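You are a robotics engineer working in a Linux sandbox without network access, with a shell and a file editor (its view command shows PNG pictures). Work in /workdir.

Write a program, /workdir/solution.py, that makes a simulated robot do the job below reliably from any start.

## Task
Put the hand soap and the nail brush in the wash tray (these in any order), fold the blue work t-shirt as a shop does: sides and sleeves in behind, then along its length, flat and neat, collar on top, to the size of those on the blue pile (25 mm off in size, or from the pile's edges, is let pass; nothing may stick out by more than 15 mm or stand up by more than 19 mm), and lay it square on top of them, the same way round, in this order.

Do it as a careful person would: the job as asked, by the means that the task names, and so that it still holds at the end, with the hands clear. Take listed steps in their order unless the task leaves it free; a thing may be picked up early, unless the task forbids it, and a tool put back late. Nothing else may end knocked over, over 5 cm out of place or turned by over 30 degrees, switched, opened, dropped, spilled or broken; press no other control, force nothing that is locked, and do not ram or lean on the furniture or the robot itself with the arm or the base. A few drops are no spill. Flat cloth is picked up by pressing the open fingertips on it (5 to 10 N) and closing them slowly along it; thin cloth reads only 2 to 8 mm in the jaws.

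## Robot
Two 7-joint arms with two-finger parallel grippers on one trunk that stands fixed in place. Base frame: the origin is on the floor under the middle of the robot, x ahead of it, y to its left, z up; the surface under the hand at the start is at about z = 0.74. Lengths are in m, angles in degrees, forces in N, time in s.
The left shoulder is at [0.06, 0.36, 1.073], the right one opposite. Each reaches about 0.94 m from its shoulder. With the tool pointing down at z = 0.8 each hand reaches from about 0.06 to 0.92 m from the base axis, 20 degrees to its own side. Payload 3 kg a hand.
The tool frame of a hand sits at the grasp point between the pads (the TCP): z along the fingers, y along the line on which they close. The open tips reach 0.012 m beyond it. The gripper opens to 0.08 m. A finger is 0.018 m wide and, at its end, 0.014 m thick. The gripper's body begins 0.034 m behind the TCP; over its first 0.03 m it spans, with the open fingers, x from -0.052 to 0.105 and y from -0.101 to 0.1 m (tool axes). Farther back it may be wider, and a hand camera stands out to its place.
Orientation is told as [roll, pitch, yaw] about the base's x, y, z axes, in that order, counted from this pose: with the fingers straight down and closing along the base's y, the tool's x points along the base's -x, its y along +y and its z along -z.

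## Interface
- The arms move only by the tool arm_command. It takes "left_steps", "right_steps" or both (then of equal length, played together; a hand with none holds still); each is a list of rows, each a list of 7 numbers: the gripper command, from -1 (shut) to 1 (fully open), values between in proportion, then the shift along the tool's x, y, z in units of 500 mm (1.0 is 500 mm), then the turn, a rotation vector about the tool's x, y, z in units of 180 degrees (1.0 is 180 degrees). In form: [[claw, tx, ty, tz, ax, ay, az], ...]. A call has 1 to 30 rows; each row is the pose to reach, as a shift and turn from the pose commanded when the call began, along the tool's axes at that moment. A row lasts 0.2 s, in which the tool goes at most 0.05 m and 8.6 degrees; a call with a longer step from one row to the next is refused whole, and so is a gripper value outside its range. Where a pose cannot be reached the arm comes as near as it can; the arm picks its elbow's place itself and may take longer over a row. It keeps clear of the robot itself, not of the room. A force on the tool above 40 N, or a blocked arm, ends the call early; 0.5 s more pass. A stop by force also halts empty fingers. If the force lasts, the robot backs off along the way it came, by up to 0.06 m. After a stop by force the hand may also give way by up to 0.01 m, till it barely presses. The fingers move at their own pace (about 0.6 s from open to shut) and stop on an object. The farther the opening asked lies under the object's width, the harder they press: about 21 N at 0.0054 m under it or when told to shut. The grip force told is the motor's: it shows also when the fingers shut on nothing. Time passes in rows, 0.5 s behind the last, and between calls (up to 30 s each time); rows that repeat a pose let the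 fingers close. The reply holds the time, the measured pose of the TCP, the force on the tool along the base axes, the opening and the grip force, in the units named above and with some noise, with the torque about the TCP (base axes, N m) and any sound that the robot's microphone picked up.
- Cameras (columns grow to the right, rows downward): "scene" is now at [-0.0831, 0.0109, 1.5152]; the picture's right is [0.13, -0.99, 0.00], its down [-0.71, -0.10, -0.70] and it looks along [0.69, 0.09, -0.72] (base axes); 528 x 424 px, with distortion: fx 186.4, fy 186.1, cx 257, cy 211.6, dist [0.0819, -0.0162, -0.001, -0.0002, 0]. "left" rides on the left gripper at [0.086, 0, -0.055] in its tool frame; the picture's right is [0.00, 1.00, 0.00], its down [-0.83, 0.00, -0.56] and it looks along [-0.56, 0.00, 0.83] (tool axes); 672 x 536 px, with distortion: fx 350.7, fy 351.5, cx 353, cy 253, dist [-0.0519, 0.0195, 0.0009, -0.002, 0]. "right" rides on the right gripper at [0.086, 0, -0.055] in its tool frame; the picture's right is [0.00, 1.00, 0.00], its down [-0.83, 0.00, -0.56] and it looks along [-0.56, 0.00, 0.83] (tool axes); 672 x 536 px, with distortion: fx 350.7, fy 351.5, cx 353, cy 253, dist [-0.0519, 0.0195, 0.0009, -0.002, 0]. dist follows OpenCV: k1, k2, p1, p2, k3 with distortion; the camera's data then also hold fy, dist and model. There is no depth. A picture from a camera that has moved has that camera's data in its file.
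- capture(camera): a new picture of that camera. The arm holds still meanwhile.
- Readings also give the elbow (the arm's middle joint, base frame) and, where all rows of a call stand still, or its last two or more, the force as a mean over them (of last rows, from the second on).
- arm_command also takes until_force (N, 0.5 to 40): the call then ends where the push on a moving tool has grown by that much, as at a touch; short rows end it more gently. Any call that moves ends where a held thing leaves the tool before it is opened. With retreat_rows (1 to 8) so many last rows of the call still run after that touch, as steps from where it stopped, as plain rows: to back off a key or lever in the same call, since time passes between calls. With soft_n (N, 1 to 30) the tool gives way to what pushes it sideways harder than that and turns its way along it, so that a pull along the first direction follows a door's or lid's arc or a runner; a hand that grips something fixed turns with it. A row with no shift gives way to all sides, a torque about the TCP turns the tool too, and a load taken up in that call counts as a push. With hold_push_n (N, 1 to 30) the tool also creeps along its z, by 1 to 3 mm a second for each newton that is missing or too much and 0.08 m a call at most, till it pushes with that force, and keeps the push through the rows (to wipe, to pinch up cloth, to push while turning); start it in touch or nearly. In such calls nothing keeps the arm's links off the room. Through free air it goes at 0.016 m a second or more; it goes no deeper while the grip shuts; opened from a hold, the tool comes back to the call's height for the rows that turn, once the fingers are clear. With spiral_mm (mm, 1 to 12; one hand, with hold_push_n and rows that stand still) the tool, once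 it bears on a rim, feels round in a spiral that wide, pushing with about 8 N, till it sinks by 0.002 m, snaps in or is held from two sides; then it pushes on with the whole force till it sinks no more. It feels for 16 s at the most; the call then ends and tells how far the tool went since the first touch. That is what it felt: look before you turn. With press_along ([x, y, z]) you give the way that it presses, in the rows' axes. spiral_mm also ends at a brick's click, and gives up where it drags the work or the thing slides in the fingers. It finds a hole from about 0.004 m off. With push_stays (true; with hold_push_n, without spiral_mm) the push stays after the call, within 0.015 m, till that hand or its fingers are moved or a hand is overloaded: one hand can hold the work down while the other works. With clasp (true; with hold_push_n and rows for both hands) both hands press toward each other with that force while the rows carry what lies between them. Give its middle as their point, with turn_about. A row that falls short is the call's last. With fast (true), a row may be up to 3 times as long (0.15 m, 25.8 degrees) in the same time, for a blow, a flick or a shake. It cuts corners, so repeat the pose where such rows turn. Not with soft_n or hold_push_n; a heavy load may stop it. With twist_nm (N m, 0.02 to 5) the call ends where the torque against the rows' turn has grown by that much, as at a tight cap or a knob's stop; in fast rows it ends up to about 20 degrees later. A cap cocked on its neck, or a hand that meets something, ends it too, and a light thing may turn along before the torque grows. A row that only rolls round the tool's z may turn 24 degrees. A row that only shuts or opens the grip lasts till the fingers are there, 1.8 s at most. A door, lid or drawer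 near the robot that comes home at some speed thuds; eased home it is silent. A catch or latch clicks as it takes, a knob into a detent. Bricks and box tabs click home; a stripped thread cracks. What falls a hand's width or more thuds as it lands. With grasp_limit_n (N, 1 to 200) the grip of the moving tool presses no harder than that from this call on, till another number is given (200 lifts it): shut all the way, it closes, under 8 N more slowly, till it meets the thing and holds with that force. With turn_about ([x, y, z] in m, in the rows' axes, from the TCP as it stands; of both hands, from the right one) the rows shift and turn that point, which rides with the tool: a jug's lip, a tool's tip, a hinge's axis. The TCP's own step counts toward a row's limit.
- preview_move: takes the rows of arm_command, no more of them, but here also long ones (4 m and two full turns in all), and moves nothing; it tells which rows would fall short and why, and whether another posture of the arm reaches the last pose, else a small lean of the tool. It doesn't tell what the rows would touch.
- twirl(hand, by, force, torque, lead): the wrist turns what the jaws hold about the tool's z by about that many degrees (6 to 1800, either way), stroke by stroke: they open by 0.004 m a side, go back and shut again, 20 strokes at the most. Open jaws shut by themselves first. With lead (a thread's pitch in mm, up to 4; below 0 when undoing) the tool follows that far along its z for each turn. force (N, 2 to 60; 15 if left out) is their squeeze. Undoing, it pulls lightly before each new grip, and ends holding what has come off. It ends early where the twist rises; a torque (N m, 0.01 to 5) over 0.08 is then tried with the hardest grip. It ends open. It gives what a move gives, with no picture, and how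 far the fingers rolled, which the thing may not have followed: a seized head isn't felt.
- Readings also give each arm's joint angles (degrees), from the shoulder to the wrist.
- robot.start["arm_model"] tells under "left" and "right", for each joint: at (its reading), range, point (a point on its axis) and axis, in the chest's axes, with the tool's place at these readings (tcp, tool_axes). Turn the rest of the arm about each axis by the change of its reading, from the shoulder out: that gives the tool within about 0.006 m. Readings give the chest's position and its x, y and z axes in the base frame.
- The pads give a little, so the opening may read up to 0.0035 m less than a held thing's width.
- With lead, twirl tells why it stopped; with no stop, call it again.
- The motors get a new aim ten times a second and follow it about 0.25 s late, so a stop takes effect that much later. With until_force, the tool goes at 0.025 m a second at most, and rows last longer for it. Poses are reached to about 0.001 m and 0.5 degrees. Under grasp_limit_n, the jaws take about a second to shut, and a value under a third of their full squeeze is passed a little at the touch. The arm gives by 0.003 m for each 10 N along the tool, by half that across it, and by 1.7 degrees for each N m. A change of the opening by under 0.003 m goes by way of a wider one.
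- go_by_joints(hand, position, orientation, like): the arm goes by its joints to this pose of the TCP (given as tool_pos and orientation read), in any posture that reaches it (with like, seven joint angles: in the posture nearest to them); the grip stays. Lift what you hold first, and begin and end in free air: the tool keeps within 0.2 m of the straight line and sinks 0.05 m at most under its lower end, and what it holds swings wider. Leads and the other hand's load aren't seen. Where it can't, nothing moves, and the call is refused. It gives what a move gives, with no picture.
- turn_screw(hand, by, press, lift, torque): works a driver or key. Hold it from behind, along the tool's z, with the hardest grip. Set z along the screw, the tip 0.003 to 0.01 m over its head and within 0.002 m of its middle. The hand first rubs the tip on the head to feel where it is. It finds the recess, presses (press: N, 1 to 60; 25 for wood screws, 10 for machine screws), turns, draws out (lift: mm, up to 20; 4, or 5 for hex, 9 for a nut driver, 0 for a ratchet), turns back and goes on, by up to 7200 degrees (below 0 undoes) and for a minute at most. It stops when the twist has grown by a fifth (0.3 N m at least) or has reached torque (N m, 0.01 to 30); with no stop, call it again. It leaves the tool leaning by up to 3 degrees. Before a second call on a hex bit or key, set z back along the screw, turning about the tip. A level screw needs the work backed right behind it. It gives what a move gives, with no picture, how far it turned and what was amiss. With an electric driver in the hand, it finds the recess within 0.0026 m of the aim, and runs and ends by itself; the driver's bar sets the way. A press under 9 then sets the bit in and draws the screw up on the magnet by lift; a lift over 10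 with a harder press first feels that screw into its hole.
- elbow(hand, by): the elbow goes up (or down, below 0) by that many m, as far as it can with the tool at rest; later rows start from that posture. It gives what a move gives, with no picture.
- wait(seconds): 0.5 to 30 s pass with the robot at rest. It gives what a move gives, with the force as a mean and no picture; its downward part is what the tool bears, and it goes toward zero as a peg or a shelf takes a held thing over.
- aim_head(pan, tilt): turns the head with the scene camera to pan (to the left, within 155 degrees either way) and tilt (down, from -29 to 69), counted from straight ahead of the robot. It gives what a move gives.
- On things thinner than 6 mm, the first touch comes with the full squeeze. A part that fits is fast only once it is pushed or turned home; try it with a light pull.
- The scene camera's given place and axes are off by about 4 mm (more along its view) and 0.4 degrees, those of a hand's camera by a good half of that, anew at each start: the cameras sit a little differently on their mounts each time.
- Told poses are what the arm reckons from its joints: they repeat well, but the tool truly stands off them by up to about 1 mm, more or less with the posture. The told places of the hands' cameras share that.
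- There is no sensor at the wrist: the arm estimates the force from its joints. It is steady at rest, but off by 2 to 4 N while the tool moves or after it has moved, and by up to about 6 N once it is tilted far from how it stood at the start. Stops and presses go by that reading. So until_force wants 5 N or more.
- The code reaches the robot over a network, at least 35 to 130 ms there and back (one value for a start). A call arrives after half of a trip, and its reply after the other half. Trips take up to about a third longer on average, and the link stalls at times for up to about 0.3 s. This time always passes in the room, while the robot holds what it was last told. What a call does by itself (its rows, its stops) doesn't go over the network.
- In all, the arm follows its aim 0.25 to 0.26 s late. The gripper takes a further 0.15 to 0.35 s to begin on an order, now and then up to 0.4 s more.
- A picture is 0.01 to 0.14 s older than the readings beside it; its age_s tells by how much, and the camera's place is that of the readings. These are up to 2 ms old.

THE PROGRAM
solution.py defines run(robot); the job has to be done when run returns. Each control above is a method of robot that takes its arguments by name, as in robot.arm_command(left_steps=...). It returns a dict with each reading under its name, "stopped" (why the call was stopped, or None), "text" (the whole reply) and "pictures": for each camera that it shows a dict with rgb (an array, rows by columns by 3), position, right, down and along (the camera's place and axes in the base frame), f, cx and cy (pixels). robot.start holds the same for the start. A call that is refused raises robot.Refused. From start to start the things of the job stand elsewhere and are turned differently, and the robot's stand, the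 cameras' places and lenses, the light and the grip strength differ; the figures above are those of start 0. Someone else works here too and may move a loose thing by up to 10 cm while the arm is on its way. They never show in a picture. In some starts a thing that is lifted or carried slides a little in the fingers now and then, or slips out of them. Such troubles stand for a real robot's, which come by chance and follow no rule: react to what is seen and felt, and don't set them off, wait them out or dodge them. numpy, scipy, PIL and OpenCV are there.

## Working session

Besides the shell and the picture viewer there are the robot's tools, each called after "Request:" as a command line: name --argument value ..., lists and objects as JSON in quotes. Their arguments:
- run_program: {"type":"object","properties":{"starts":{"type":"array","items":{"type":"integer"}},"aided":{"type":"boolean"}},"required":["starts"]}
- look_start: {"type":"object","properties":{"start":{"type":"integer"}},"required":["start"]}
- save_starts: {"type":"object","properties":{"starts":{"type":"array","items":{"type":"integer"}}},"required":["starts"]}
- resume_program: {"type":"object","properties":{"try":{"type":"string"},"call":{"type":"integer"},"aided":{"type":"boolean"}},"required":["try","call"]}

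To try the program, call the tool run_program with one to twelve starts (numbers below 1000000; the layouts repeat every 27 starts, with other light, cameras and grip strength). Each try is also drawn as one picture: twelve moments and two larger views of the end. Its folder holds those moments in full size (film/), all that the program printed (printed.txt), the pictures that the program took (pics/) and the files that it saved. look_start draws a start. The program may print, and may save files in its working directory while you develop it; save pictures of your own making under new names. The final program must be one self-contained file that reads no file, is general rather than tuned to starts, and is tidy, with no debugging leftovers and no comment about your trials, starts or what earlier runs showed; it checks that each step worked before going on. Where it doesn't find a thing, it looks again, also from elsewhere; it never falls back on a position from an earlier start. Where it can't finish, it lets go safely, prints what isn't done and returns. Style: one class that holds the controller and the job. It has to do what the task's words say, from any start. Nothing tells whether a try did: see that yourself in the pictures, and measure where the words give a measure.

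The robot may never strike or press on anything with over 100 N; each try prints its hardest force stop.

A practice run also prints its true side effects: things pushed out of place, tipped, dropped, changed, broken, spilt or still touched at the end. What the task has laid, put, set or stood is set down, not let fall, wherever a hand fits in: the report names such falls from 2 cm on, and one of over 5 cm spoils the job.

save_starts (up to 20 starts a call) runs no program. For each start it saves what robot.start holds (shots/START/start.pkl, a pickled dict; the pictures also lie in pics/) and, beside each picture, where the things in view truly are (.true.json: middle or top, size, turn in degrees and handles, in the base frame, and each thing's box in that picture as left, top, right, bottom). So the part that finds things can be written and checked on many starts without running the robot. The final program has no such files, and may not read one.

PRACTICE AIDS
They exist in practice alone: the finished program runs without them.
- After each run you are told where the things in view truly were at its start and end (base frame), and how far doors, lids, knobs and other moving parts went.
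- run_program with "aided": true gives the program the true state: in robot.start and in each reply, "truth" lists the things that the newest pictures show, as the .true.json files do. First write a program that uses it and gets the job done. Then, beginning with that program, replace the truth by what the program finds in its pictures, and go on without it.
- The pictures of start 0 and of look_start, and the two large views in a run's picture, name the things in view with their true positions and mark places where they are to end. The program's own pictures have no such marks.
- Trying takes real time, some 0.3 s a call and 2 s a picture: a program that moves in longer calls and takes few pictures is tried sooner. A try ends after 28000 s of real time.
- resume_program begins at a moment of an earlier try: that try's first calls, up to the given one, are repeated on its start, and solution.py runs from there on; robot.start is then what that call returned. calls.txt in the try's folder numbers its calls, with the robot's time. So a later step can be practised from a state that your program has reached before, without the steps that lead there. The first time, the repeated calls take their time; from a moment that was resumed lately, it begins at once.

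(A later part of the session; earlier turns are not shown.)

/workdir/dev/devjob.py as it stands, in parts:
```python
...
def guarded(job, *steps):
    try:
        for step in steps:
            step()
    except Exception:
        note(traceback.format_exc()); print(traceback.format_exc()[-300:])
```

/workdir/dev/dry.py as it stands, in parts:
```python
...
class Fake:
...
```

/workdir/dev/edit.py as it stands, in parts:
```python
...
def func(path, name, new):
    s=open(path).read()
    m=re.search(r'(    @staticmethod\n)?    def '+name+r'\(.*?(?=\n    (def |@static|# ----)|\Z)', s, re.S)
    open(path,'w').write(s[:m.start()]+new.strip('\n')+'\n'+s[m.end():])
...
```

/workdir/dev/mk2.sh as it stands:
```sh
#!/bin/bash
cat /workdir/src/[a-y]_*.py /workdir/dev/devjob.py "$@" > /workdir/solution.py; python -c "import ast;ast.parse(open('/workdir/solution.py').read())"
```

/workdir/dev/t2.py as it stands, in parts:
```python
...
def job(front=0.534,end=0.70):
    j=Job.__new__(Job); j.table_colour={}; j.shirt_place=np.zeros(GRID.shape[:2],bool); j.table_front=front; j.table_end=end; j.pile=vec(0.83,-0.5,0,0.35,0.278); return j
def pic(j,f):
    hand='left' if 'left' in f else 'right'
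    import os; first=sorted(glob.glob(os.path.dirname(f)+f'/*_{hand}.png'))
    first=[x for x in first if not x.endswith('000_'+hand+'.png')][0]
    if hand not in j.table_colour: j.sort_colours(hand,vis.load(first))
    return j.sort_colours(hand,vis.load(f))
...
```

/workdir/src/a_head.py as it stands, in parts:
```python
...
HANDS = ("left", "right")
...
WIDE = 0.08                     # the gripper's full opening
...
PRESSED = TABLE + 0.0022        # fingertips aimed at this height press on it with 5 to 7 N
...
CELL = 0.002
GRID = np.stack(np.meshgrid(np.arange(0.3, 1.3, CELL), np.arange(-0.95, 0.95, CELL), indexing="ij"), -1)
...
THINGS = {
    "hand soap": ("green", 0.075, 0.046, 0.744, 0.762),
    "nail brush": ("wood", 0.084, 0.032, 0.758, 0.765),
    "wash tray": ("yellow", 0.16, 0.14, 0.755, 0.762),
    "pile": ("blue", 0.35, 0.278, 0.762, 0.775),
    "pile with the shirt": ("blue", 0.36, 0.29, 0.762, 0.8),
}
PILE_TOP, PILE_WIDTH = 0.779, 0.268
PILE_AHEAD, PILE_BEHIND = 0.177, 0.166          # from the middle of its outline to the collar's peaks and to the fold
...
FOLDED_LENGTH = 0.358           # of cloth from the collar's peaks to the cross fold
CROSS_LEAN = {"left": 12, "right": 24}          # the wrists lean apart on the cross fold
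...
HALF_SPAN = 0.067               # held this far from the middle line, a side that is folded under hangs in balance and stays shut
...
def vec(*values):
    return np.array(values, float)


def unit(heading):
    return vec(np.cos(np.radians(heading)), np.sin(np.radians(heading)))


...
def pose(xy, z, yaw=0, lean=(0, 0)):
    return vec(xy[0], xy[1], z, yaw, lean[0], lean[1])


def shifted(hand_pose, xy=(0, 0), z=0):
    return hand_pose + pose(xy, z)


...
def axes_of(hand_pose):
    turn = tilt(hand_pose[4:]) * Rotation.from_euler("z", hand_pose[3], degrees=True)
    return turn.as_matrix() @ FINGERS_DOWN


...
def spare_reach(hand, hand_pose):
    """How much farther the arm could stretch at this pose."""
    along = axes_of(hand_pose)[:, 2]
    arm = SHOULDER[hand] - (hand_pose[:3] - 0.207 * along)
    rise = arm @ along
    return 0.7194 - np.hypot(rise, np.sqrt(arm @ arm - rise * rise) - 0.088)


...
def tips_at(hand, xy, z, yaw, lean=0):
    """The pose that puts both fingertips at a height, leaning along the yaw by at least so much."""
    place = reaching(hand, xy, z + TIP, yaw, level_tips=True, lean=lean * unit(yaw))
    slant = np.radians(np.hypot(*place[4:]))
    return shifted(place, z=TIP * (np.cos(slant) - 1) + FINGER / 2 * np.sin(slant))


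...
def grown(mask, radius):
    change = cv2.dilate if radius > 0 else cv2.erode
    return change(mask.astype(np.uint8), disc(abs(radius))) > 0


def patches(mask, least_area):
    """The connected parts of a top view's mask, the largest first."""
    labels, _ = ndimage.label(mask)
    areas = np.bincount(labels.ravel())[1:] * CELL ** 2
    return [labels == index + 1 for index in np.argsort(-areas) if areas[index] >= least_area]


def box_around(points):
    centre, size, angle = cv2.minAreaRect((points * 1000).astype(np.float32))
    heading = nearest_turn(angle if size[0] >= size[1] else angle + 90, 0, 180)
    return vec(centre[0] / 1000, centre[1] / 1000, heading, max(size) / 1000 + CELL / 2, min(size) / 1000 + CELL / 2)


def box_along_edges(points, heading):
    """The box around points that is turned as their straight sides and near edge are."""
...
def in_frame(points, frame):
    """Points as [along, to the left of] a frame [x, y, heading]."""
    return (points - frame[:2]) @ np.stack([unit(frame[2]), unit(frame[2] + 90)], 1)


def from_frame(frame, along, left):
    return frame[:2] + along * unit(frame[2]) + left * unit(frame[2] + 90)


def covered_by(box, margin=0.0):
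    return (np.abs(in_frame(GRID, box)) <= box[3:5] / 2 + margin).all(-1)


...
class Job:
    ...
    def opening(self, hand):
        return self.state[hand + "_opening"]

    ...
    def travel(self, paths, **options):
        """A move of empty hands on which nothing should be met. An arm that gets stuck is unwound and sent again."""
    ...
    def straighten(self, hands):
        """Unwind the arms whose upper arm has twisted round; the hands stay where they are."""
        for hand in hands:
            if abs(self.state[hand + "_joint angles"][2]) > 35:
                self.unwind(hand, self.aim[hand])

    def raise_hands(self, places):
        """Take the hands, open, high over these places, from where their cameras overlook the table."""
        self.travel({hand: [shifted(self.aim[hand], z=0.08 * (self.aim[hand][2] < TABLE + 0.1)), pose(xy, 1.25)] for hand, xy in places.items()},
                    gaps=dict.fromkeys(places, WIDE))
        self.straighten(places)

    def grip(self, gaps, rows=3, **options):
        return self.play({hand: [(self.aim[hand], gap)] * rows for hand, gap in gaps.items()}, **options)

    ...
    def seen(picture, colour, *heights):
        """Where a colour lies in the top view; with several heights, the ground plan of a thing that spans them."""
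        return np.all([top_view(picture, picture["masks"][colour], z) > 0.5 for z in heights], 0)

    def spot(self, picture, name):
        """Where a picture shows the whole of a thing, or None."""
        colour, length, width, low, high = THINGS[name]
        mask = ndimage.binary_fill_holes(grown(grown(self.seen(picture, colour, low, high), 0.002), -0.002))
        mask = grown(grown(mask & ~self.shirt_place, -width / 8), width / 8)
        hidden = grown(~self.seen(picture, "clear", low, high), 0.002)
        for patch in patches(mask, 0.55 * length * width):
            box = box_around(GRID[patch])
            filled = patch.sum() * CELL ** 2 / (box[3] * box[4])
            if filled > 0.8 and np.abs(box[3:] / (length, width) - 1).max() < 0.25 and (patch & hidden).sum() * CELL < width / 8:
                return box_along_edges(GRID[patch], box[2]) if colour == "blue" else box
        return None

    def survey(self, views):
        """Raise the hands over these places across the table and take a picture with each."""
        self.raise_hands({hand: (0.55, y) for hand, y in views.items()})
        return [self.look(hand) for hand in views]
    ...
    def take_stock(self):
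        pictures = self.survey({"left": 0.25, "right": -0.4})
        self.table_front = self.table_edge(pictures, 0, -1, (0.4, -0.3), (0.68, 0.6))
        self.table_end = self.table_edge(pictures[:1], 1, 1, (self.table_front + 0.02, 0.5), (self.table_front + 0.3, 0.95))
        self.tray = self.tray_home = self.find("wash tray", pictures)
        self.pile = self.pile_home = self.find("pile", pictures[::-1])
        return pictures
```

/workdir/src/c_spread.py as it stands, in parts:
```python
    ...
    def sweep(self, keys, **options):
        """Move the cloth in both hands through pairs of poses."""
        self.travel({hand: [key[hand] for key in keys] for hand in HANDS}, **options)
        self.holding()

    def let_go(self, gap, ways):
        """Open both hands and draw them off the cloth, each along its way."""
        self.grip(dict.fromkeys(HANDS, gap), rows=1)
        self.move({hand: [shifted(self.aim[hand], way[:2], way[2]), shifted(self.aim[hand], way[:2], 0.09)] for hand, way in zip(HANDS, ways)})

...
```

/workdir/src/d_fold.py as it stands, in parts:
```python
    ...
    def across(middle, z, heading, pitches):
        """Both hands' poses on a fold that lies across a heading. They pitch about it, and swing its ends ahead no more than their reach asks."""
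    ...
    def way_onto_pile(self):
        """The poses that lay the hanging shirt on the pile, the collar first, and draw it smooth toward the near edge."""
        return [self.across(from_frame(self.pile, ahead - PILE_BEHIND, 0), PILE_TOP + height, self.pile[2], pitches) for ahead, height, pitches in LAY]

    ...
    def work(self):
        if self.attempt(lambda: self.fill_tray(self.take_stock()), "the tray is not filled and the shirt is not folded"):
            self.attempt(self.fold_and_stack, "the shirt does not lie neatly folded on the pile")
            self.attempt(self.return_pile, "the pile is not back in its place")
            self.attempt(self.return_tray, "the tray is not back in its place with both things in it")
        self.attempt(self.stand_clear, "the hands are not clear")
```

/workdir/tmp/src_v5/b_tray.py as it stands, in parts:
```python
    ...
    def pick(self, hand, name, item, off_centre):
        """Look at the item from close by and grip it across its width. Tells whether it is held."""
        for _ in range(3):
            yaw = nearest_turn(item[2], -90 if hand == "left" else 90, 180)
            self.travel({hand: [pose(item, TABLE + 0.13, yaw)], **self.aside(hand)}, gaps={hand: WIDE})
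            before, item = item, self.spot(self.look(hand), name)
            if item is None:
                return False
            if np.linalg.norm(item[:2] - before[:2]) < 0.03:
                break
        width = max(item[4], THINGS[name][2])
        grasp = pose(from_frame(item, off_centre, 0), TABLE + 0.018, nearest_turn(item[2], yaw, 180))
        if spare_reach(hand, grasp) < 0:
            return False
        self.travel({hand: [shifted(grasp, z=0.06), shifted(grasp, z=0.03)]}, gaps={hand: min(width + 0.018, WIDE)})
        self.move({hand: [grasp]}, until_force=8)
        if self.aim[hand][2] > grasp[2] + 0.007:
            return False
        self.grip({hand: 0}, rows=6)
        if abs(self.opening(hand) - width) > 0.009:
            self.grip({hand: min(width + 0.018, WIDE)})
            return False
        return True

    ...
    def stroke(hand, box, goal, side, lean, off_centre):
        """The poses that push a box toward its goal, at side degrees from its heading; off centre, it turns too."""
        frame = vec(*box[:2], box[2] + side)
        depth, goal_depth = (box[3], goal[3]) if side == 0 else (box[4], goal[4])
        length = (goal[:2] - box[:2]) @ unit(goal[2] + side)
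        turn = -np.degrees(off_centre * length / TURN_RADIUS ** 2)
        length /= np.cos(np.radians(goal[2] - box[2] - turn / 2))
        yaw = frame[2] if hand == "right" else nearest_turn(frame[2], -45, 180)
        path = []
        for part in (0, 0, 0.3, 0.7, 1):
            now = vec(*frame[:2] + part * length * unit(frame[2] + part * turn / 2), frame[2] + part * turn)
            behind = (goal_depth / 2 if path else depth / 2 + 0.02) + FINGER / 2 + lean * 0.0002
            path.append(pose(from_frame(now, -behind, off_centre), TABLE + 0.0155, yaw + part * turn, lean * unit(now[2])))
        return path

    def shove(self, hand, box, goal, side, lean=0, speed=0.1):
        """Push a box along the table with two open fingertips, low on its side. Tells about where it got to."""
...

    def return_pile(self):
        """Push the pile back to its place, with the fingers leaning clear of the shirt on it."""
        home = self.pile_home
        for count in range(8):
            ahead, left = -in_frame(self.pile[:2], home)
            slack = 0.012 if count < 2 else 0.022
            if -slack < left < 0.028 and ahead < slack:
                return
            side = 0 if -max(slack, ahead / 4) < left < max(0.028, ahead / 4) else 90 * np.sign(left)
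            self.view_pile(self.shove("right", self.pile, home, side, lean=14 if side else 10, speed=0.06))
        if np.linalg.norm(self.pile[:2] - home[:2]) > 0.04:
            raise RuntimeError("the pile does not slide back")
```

```bash
cd /workdir; cp -r src tmp/src_v6; cat > tmp/e.py <<'EOF'
import sys; sys.path.insert(0,'dev'); from edit import *
sub(A,'''PILE_TOP, PILE_WIDTH''','''ON_EDGE = {"hand soap": 0.024, "nail brush": 0.013}     # the width of that colour when the thing has fallen on its side
PILE_TOP, PILE_WIDTH''')
func(A,'spot','''    def spot(self, picture, name):
        """Where a picture shows the whole of a thing, or None."""
        colour, length, width, low, high = THINGS[name]
        narrow = ON_EDGE.get(name, width)
        mask = ndimage.binary_fill_holes(grown(grown(self.seen(picture, colour, low, high), 0.002), -0.002)) & ~self.shirt_place
        if name in ON_EDGE:
            mask &= (GRID[..., 0] > self.table_front - 0.01) & (GRID[..., 1] < self.table_end + 0.02) & ~covered_by(self.pile, -0.04)
        hidden = grown(~self.seen(picture, "clear", low, high), 0.002)
        for patch in patches(grown(grown(mask, -max(narrow / 8, 0.004)), max(narrow / 8, 0.004)), 0.55 * length * narrow):
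            box = box_around(GRID[patch])
            solid = patch.sum() * CELL ** 2 > 0.8 * box[3] * (box[4] - CELL)
            whole = (patch & hidden).sum() * CELL < width / 8
            if solid and whole and abs(box[3] / length - 1) < 0.25 and 0.75 * narrow < box[4] < 1.25 * width:
                return box_along_edges(GRID[patch], box[2]) if colour == "blue" else box
        return None
''')
sub(B,'''        width = max(item[4], THINGS[name][2])
''','''        width = THINGS[name][2]
        gap = min(width + abs(item[4] - width) + 0.018, WIDE)
''')
sub(B,"gaps={hand: min(width + 0.018, WIDE)})","gaps={hand: gap})")
sub(B,'''        if abs(self.opening(hand) - width) > 0.009:
            self.grip({hand: min(width + 0.018, WIDE)})
''','''        if not max(item[4] - 0.012, 0.015) < self.opening(hand) < width + 0.009:
            self.grip({hand: gap})
''')
sub(B,"TABLE + 0.0155, yaw + part * turn","TABLE + 0.0165 + lean * 0.00025, yaw + part * turn")
func(B,'return_pile','''    def return_pile(self):
        """Push the pile back to its place, with the fingers leaning clear of the shirt on it: sideways while it is near, then ahead."""
        home = self.pile_home
        for count in range(8):
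            ahead, left = -in_frame(self.pile[:2], home)
            drift = max(ahead, 0) * max(np.radians(self.pile[2] - home[2]) + 4.2 * left, 0) / 3      # to the left, of a pile that is still turned
            slack = 0.012 if count < 2 else 0.022
            if not -max(slack, ahead / 10) < left - drift < max(0.028, ahead / 4):
                goal = vec(*from_frame(home, 0, -drift), *home[2:])
                self.view_pile(self.shove("right", self.pile, goal, 90 * np.sign(left - drift), lean=14, speed=0.06))
            elif ahead > slack:
                self.view_pile(self.shove("right", self.pile, home, 0, lean=10, speed=0.06))
            else:
                break
        if np.linalg.norm(self.pile[:2] - home[:2]) > 0.04 or abs(self.pile[2] - home[2]) > 25:
            raise RuntimeError("the pile does not slide back")
''')
EOF
python tmp/e.py; cat > dev/simret.py <<'EOF'
import sys; sys.path.insert(0,'/workdir/dev')
from dry import *
rng=np.random.default_rng(0)
class Sim(Dry):
    def play(self,rows,**o):
        for h in rows:
            self.aim[h],self.gap[h]=rows[h][-1]
        self.state={'stopped':None}; return True
    def move(self,paths,**o):
        if o.get('speed')==0.06:
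            p=paths['right']; f=1 if rng.random()>self.pstop else rng.uniform(0.05,0.7)
            a=p[0][[0,1,3]]; b=p[-1][[0,1,3]]; b=a+f*(b-a)
            self.true=vec(*from_frame(b,*in_frame(self.pile[:2],a))+rng.normal(0,0.004,2),self.pile[2]+(b[2]-a[2])*rng.uniform(0.8,1.15)+rng.normal(0,2),0.355,0.285)
            self.worst=min(self.worst,*(spare_reach('right',x) for x in p)); self.minx=min(self.minx,self.true[0])
        return super().move(paths,**o)
    def view_pile(self,xy):
        self.pile=self.true; self.seq.append(np.round([*1000*in_frame(self.pile[:2],self.pile_home),self.pile[2]-self.pile_home[2]]).astype(int))
homes=[(0.817,-0.467,-7.7),(0.781,-0.539,-4.7),(0.787,-0.516,-11.5),(0.818,-0.42,-6.8),(0.759,-0.526,10.8),(0.835,-0.42,-5.3),(0.847,-0.473,-3.8),(0.828,-0.481,-16.2),(0.855,-0.496,18.4),(0.833,-0.42,13.5),(0.805,-0.535,-18.3),(0.838,-0.526,-14.6),(0.82,-0.41,0),(0.85,-0.41,-18),(0.76,-0.41,-18),(0.86,-0.56,-18),(0.86,-0.41,18)]
for hm in homes:
    res=[]
    for k in range(12):
        j=Sim(Fake()); j.table_front=0.534; j.pile_home=vec(*hm,0.35,0.278); j.pile=vec(0.617,-0.345,36,0.35,0.278); j.seq=[]; j.pstop=0.25*(k>0); j.worst=1; j.minx=1
        try: j.return_pile()
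        except RuntimeError: pass
        if k==0: print(hm,*j.seq,end=' ')
        res.append((np.hypot(*j.seq[-1][:2]),abs(j.seq[-1][2]),len(j.seq),-j.worst*1000,-j.minx*1000))
    print('| worst',np.max(res,0).round())
EOF
python dev/simret.py
```

```text
(0.817, -0.467, -7.7) [-148  -24   20] [ 5  6 -2] | worst [  21.    6.    5.  -89. -633.]
(0.781, -0.539, -4.7) [-107    2   -3] [ 4 -1  4] | worst [  12.    4.    4.  -59. -617.]
(0.787, -0.516, -11.5) [-115  -12    6] [-1 -6  1] | worst [  23.    4.    3.  -65. -617.]
(0.818, -0.42, -6.8) [-152  -53   25] [ -2 -19  -2] | worst [  21.    4.    4.  -81. -625.]
(0.759, -0.526, 10.8) [-55   0   0] [ 2  5 -1] | worst [  19.    3.    4. -116. -639.]
(0.835, -0.42, -5.3) [-173  -37   18] [ 0 -6 -2] | worst [  27.    4.    3. -113. -659.]
(0.847, -0.473, -3.8) [-180  -24    8] [ -4 -14   0] | worst [  15.    4.    5.  -24. -637.]
(0.828, -0.481, -16.2) [-146  -50   25] [ -8 -16  -4] | worst [  27.    6.    4.  -85. -635.]
(0.855, -0.496, 18.4) [-145   10    3] [ 6 11 -3] | worst [  19.    4.    4. -146. -625.]
(0.833, -0.42, 13.5) [-177    1   -3] [ 1 -3 -2] | worst [  15.    3.    4. -125. -628.]
(0.805, -0.535, -18.3) [-117  -32   21] [ 11 -10  -2] | worst [  27.    6.    3.  -59. -624.]
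(0.838, -0.526, -14.6) [-160  -41   19] [  3 -17   5] | worst [  26.    5.    5.  -31. -621.]
(0.82, -0.41, 0) [-162  -24   17] [ 1 -5 -1] | worst [  16.    5.    4. -116. -628.]
(0.85, -0.41, -18) [-169  -75   42] [ 6  6 10] | worst [  22.   12.    4. -129. -660.]
(0.76, -0.41, -18) [-93 -38  37] [10  9 24] | worst [  21.   27.    5.  -25. -634.]
(0.86, -0.56, -18) [-184  -41   10] [  0 -26  -1] | worst [  26.    7.    5.  -28. -621.]
(0.86, -0.41, 18) [-193   -4    2] [ 3  1 -1] | worst [  14.    5.    4. -166. -625.]
```

```bash
cd /workdir; cat > dev/sp.py <<'EOF'
import sys,os; sys.path.insert(0,'/workdir/dev')
from t2 import *
from multiprocessing import Pool
old={}; exec(''.join(open(f).read() for f in sorted(glob.glob('/workdir/tmp/src_v6/[a-y]_*.py'))),old)
def one(d):
    fs=[f for f in sorted(glob.glob(d+'/pics/*.png')) if not os.path.basename(f).startswith('000_') and 'scene' not in f]
    j=job(); ps=[pic(j,f) for f in fs[:2]]; j.survey=lambda v: ps; j.take_stock(); out=[]
    for f in fs[:13]+fs[-2:]:
        p=pic(j,f)
        for n in ('hand soap','nail brush','wash tray'):
            a,b=old['Job'].spot(j,p,n),j.spot(p,n)
            if (a is None)!=(b is None) or (a is not None and np.abs(a-b)[[0,1,3,4]].max()>0.003): out.append(f"{f[5:]} {n} {a} {b}")
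    return out
if __name__=='__main__':
    for o in Pool(4).imap(one,sys.argv[1:]):
        for l in o: print(l)
EOF
nproc; time python dev/sp.py runs/042_* runs/039_* runs/038_*
```

```text
2
042_start1999/pics/034_right.png nail brush None [  0.553  -0.229 -79.875   0.085   0.02 ]
042_start1999/pics/036_left.png nail brush None [0.899 0.712 0.    0.067 0.017]
042_start1999/pics/037_right.png nail brush None [  0.555  -0.227 -79.875   0.085   0.017]
042_start1999/pics/041_left.png nail brush None [  0.552  -0.222 -81.254   0.087   0.016]
042_start1999/pics/041_left.png nail brush None [  0.552  -0.222 -81.254   0.087   0.016]
042_start1999/pics/042_right.png nail brush None [  0.55   -0.231 -80.538   0.089   0.021]
042_start2000/pics/020_left.png nail brush None [0.986 0.709 0.    0.069 0.023]
042_start2000/pics/057_left.png nail brush None [0.826 0.715 0.    0.077 0.011]
042_start2006/pics/057_left.png nail brush None [0.821 0.712 0.    0.079 0.013]
042_start2008/pics/007_left.png nail brush None [0.991 0.703 0.    0.079 0.023]
042_start2009/pics/020_left.png nail brush None [0.988 0.705 0.    0.077 0.023]
042_start2011/pics/020_left.png nail brush None [0.981 0.711 0.    0.071 0.023]
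042_start2012/pics/020_left.png nail brush None [0.982 0.705 0.    0.077 0.023]
042_start2012/pics/057_left.png nail brush None [0.821 0.711 0.    0.071 0.011]
042_start2015/pics/041_left.png nail brush None [0.817 0.715 0.    0.067 0.011]
039_start104/pics/020_left.png nail brush None [0.989 0.7   0.    0.083 0.021]
039_start104/pics/058_left.png nail brush None [0.829 0.704 0.    0.095 0.013]
039_start107/pics/020_left.png nail brush None [0.983 0.709 0.    0.079 0.023]
039_start111/pics/020_left.png nail brush None [0.973 0.699 0.    0.071 0.023]
039_start111/pics/057_left.png nail brush None [0.814 0.703 0.    0.069 0.015]
039_start114/pics/020_left.png nail brush None [0.978 0.704 0.    0.069 0.021]
039_start117/pics/020_left.png nail brush None [0.973 0.705 0.    0.075 0.023]
039_start117/pics/057_left.png nail brush None [0.814 0.71  0.    0.073 0.013]
039_start120/pics/036_left.png nail brush None [0.98  0.706 0.    0.073 0.021]
039_start126/pics/020_left.png nail brush None [0.988 0.705 0.    0.089 0.023]
039_start127/pics/007_left.png nail brush None [0.969 0.699 0.    0.067 0.023]
038_start0/pics/020_left.png nail brush None [0.996 0.711 0.    0.093 0.023]
038_start1/pics/020_left.png nail brush None [ 0.982  0.705 10.305  0.073  0.022]
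038_start10/pics/007_left.png nail brush None [0.984 0.71  0.    0.069 0.021]
038_start3/pics/020_left.png nail brush None [0.994 0.706 0.    0.089 0.025]
038_start3/pics/057_left.png nail brush None [0.994 0.713 0.    0.093 0.011]
038_start4/pics/007_left.png nail brush None [0.977 0.707 2.726 0.08  0.024]
038_start6/pics/057_left.png nail brush None [0.82  0.708 0.    0.073 0.013]
038_start9/pics/057_left.png nail brush None [0.817 0.71  0.    0.071 0.013]
real	2m55.178s
user	3m51.479s
sys	1m52.714s
```

```bash
cd /workdir; cat > tmp/e.py <<'EOF'
import sys; sys.path.insert(0,'dev'); from edit import *
sub(A,'''        if name in ON_EDGE:
            mask &= (GRID[..., 0] > self.table_front - 0.01) & (GRID[..., 1] < self.table_end + 0.02) & ~covered_by(self.pile, -0.04)
''','')
sub(A,'''            if solid and whole and abs(''','''            on_table = box[0] > self.table_front and box[1] < self.table_end - 0.012
            if name in ON_EDGE and (not on_table or (np.abs(in_frame(box[:2], self.pile)) < self.pile[3:] / 2 - 0.03).all()):
                continue
            if solid and whole and abs(''')
EOF
python tmp/e.py; cat > dev/r20.py <<'EOF'


class V(Dev):
    def holding(self): pass
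    def q(self, tag):
        print(tag, np.round(self.state["right_joint angles"]).astype(int), np.round(self.state["right_elbow"], 2), self.state["stopped"] or "")
    def up(self, by):
        self.state = self.robot.elbow(hand="right", by=by); self.q("  raised")
    def trial(self, variant, pile, x):
        print("variant", variant, pile)
        self.pile = vec(*pile, 0.35, 0.278); strip = vec(x, -0.105, -90, 0.68, 0.26)
        fold, left = from_frame(strip, -FOLDED_LENGTH, 0), HALF_SPAN * unit(strip[2] + 90)
        spots = {"left": tips_at("left", fold + left, PRESSED, strip[2] - 90, CROSS_LEAN["left"]),
                 "right": tips_at("right", fold - left, PRESSED - 0.001, strip[2] + 90, CROSS_LEAN["right"])}
        self.travel({"left": [pose((0.7, fold[1] + 0.2), 1.05, -90), shifted(spots["left"], (0, 0.05), 0.15)],
                     "right": [pose((0.55, -0.25), 1.0), shifted(spots["right"], (0, -0.25), 0.12)]})
        self.straighten(HANDS)
        self.travel({hand: [shifted(spot, z=0.07)] for hand, spot in spots.items()}, gaps=dict.fromkeys(HANDS, 0.01)); self.q("  pinch")
        self.sweep([self.across(fold + (0, -0.04), 0.87, -87, (15, -15)), self.across(fold + (0, -0.15), 1.03, -75, (15, -10)),
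                    self.across(vec(0.725, -0.065), 1.15, -45, (20, -8))]); self.q("  lifted")
        if variant == 1: self.up(0.2)
        above, *way = self.way_onto_pile()
        self.sweep([self.across(vec(0.745, -0.17), 1.16, -5, (42, 18)), above], rest=3); self.q("  above")
        if variant == 2: self.up(0.2)
        if variant == 3:
            self.sweep(way[:2], speed=0.14); self.q("  mid"); self.up(0.2); way = way[2:]
        self.sweep(way, speed=0.14); self.q("  end")
        self.let_go(0.026, [-axes_of(self.aim[hand])[:, 2] * (0.045, 0.045, 0.022) for hand in HANDS]); self.q("  off")
        self.travel({"left": [pose((0.5, 0.1), 1.0, -45)], "right": [pose((0.45, self.pile[1] - 0.1), 1.05, 60)]}); self.q("  back")
        self.raise_hands({"right": (0.45, self.pile[1] - 0.05), "left": (0.55, 0.2)})


def run(robot):
    j = V(robot); j.take_stock()
    for variant in (0, 1, 2, 3):
        for pile, x in (((0.619, -0.334, 35.4), 0.693), ((0.612, -0.356, 38), 0.68)):
            guarded(j, lambda: j.trial(variant, pile, x))
EOF
dev/mk2.sh dev/r20.py
```

```text
(no output)
```

Request:
run_program --starts '[104]' --aided true

```text
start 104: the program ran to its end; ended at 309 s after 103 calls; force stops 0; side effects: none; picture: runs/043_start104/film.png
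truly, at the start (base frame, m): hand soap middle [0.6, -0.197, 0.752], turned -108.0 degrees; wash tray top [0.695, 0.33, 0.744], turned -90.0 degrees; nail brush middle [0.571, -0.304, 0.753], turned -96.0 degrees; blue work t-shirt middle [0.768, -0.025, 0.764], its own corners (two of the hem, then the upper outer ends) [[0.737, 0.151, 0.75], [0.764, 0.064, 0.741], [0.823, 0.102, 0.741], [0.798, 0.022, 0.784]], the middle of its top edge [0.762, 0.011, 0.776], 22% lying open; wash tray middle [0.695, 0.33, 0.751], turned -90.0 degrees
truly, at the end (base frame, m): hand soap middle [0.6, -0.197, 0.752], turned -108.0 degrees; wash tray top [0.695, 0.33, 0.744], turned -90.0 degrees; nail brush middle [0.571, -0.304, 0.753], turned -96.0 degrees; blue work t-shirt middle [0.768, -0.025, 0.764], its own corners (two of the hem, then the upper outer ends) [[0.737, 0.151, 0.75], [0.764, 0.064, 0.741], [0.823, 0.102, 0.741], [0.798, 0.022, 0.784]], the middle of its top edge [0.762, 0.011, 0.776], 22% lying open
  -50] [-0.01 -0.48  1.37] 
variant 1 (0.612, -0.356, 38)
  pinch [ 48  65   5  57 -32  47  69] [ 0.27 -0.12  1.13] 
  lifted [-18  10  39 103  13  51 -31] [ 0.19 -0.35  1.37] 
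  raised [-18  10  39 103  13  51 -31] [ 0.19 -0.35  1.37] 
  above [ -44   35   53   84   23   56 -149] [ 0.27 -0.47  1.3 ] 
  end [ -74   37   45  130   25   38 -190] [ 0.18 -0.57  1.29] 
  off [ -82   24   51  130   29   52 -189] [ 0.15 -0.52  1.34] 
  back [ -75  -44   55  145   38   68 -104] [ 0.08 -0.17  1.33] 
variant 2 (0.619, -0.334, 35.4)
  pinch [ 44  67  10  55 -40  47  71] [ 0.28 -0.12  1.12] 
  lifted [-32  13  55 103   8  50 -27] [ 0.2  -0.37  1.37] 
  above [ -51   47   70   84    1   51 -135] [ 0.28 -0.51  1.27] 
  raised [ -28   30   33   82   36   57 -153] [ 0.27 -0.42  1.31] 
  end [ -51   27   26  131   48   42 -202] [ 0.22 -0.5   1.32] 
  off [ -54   14   25  133   45   54 -196] [ 0.18 -0.46  1.36] 
  back [-53 -32  39 147  22  61 -89] [ 0.03 -0.24  1.37] 
variant 2 (0.612, -0.356, 38)
  pinch [ 48  64   5  58 -32  46  70] [ 0.27 -0.12  1.14] 
  lifted [-18  10  39 103  14  52 -31] [ 0.19 -0.35  1.37] 
  above [ -43   35   53   84   23   57 -149] [ 0.27 -0.47  1.3 ] 
  raised [ -27   28   29   82   39   62 -157] [ 0.27 -0.42  1.32] 
  end [ -47   28   20  128   46   48 -203] [ 0.23 -0.5   1.32] 
  off [ -50   16   18  128   42   59 -198] [ 0.19 -0.47  1.35] 
  back [-47 -28  31 146  17  60 -88] [ 0.03 -0.27  1.38] 
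variant 3 (0.619, -0.334, 35.4)
  pinch [ 45  67  10  54 -39  48  71] [ 0.28 -0.12  1.12] 
  lifted [-31  13  54 103   8  51 -27] [ 0.2  -0.36  1.37] 
  above [ -51   46   69   84    3   51 -136] [ 0.28 -0.5   1.27] 
  mid [ -78   46   73  120    3   37 -150] [ 0.19 -0.58  1.28] 
  raised [ -53   23   45  118   42   47 -175] [ 0.21 -0.47  1.34] 
  end [ -63   30   38  133   41   38 -197] [ 0.2  -0.53  1.31] 
  off [ -68   16   39  134   42   52 -193] [ 0.16 -0.48  1.36] 
  back [-64 -38  49 146  31  65 -96] [ 0.05 -0.2   1.35] 
variant 3 (0.612, -0.356, 38)
  pinch [ 48  64   5  59 -32  46  70] [ 0.27 -0.12  1.14] 
  lifted [-18  10  39 103  14  51 -31] [ 0.19 -0.35  1.37] 
  above [ -44   36   53   84   22   57 -149] [ 0.27 -0.47  1.3 ] 
  mid [ -66   29   56  117   30   47 -172] [ 0.2  -0.51  1.33] 
  raised [ -50   22   38  116   42   52 -179] [ 0.21 -0.46  1.34] 
  end [ -58   30   30  129   39   44 -199] [ 0.21 -0.52  1.31] 
  off [ -62   17   30  129   38   57 -195] [ 0.17 -0.48  1.35] 
  back [-58 -32  41 146  23  62 -93] [ 0.04 -0.23  1.37]
```

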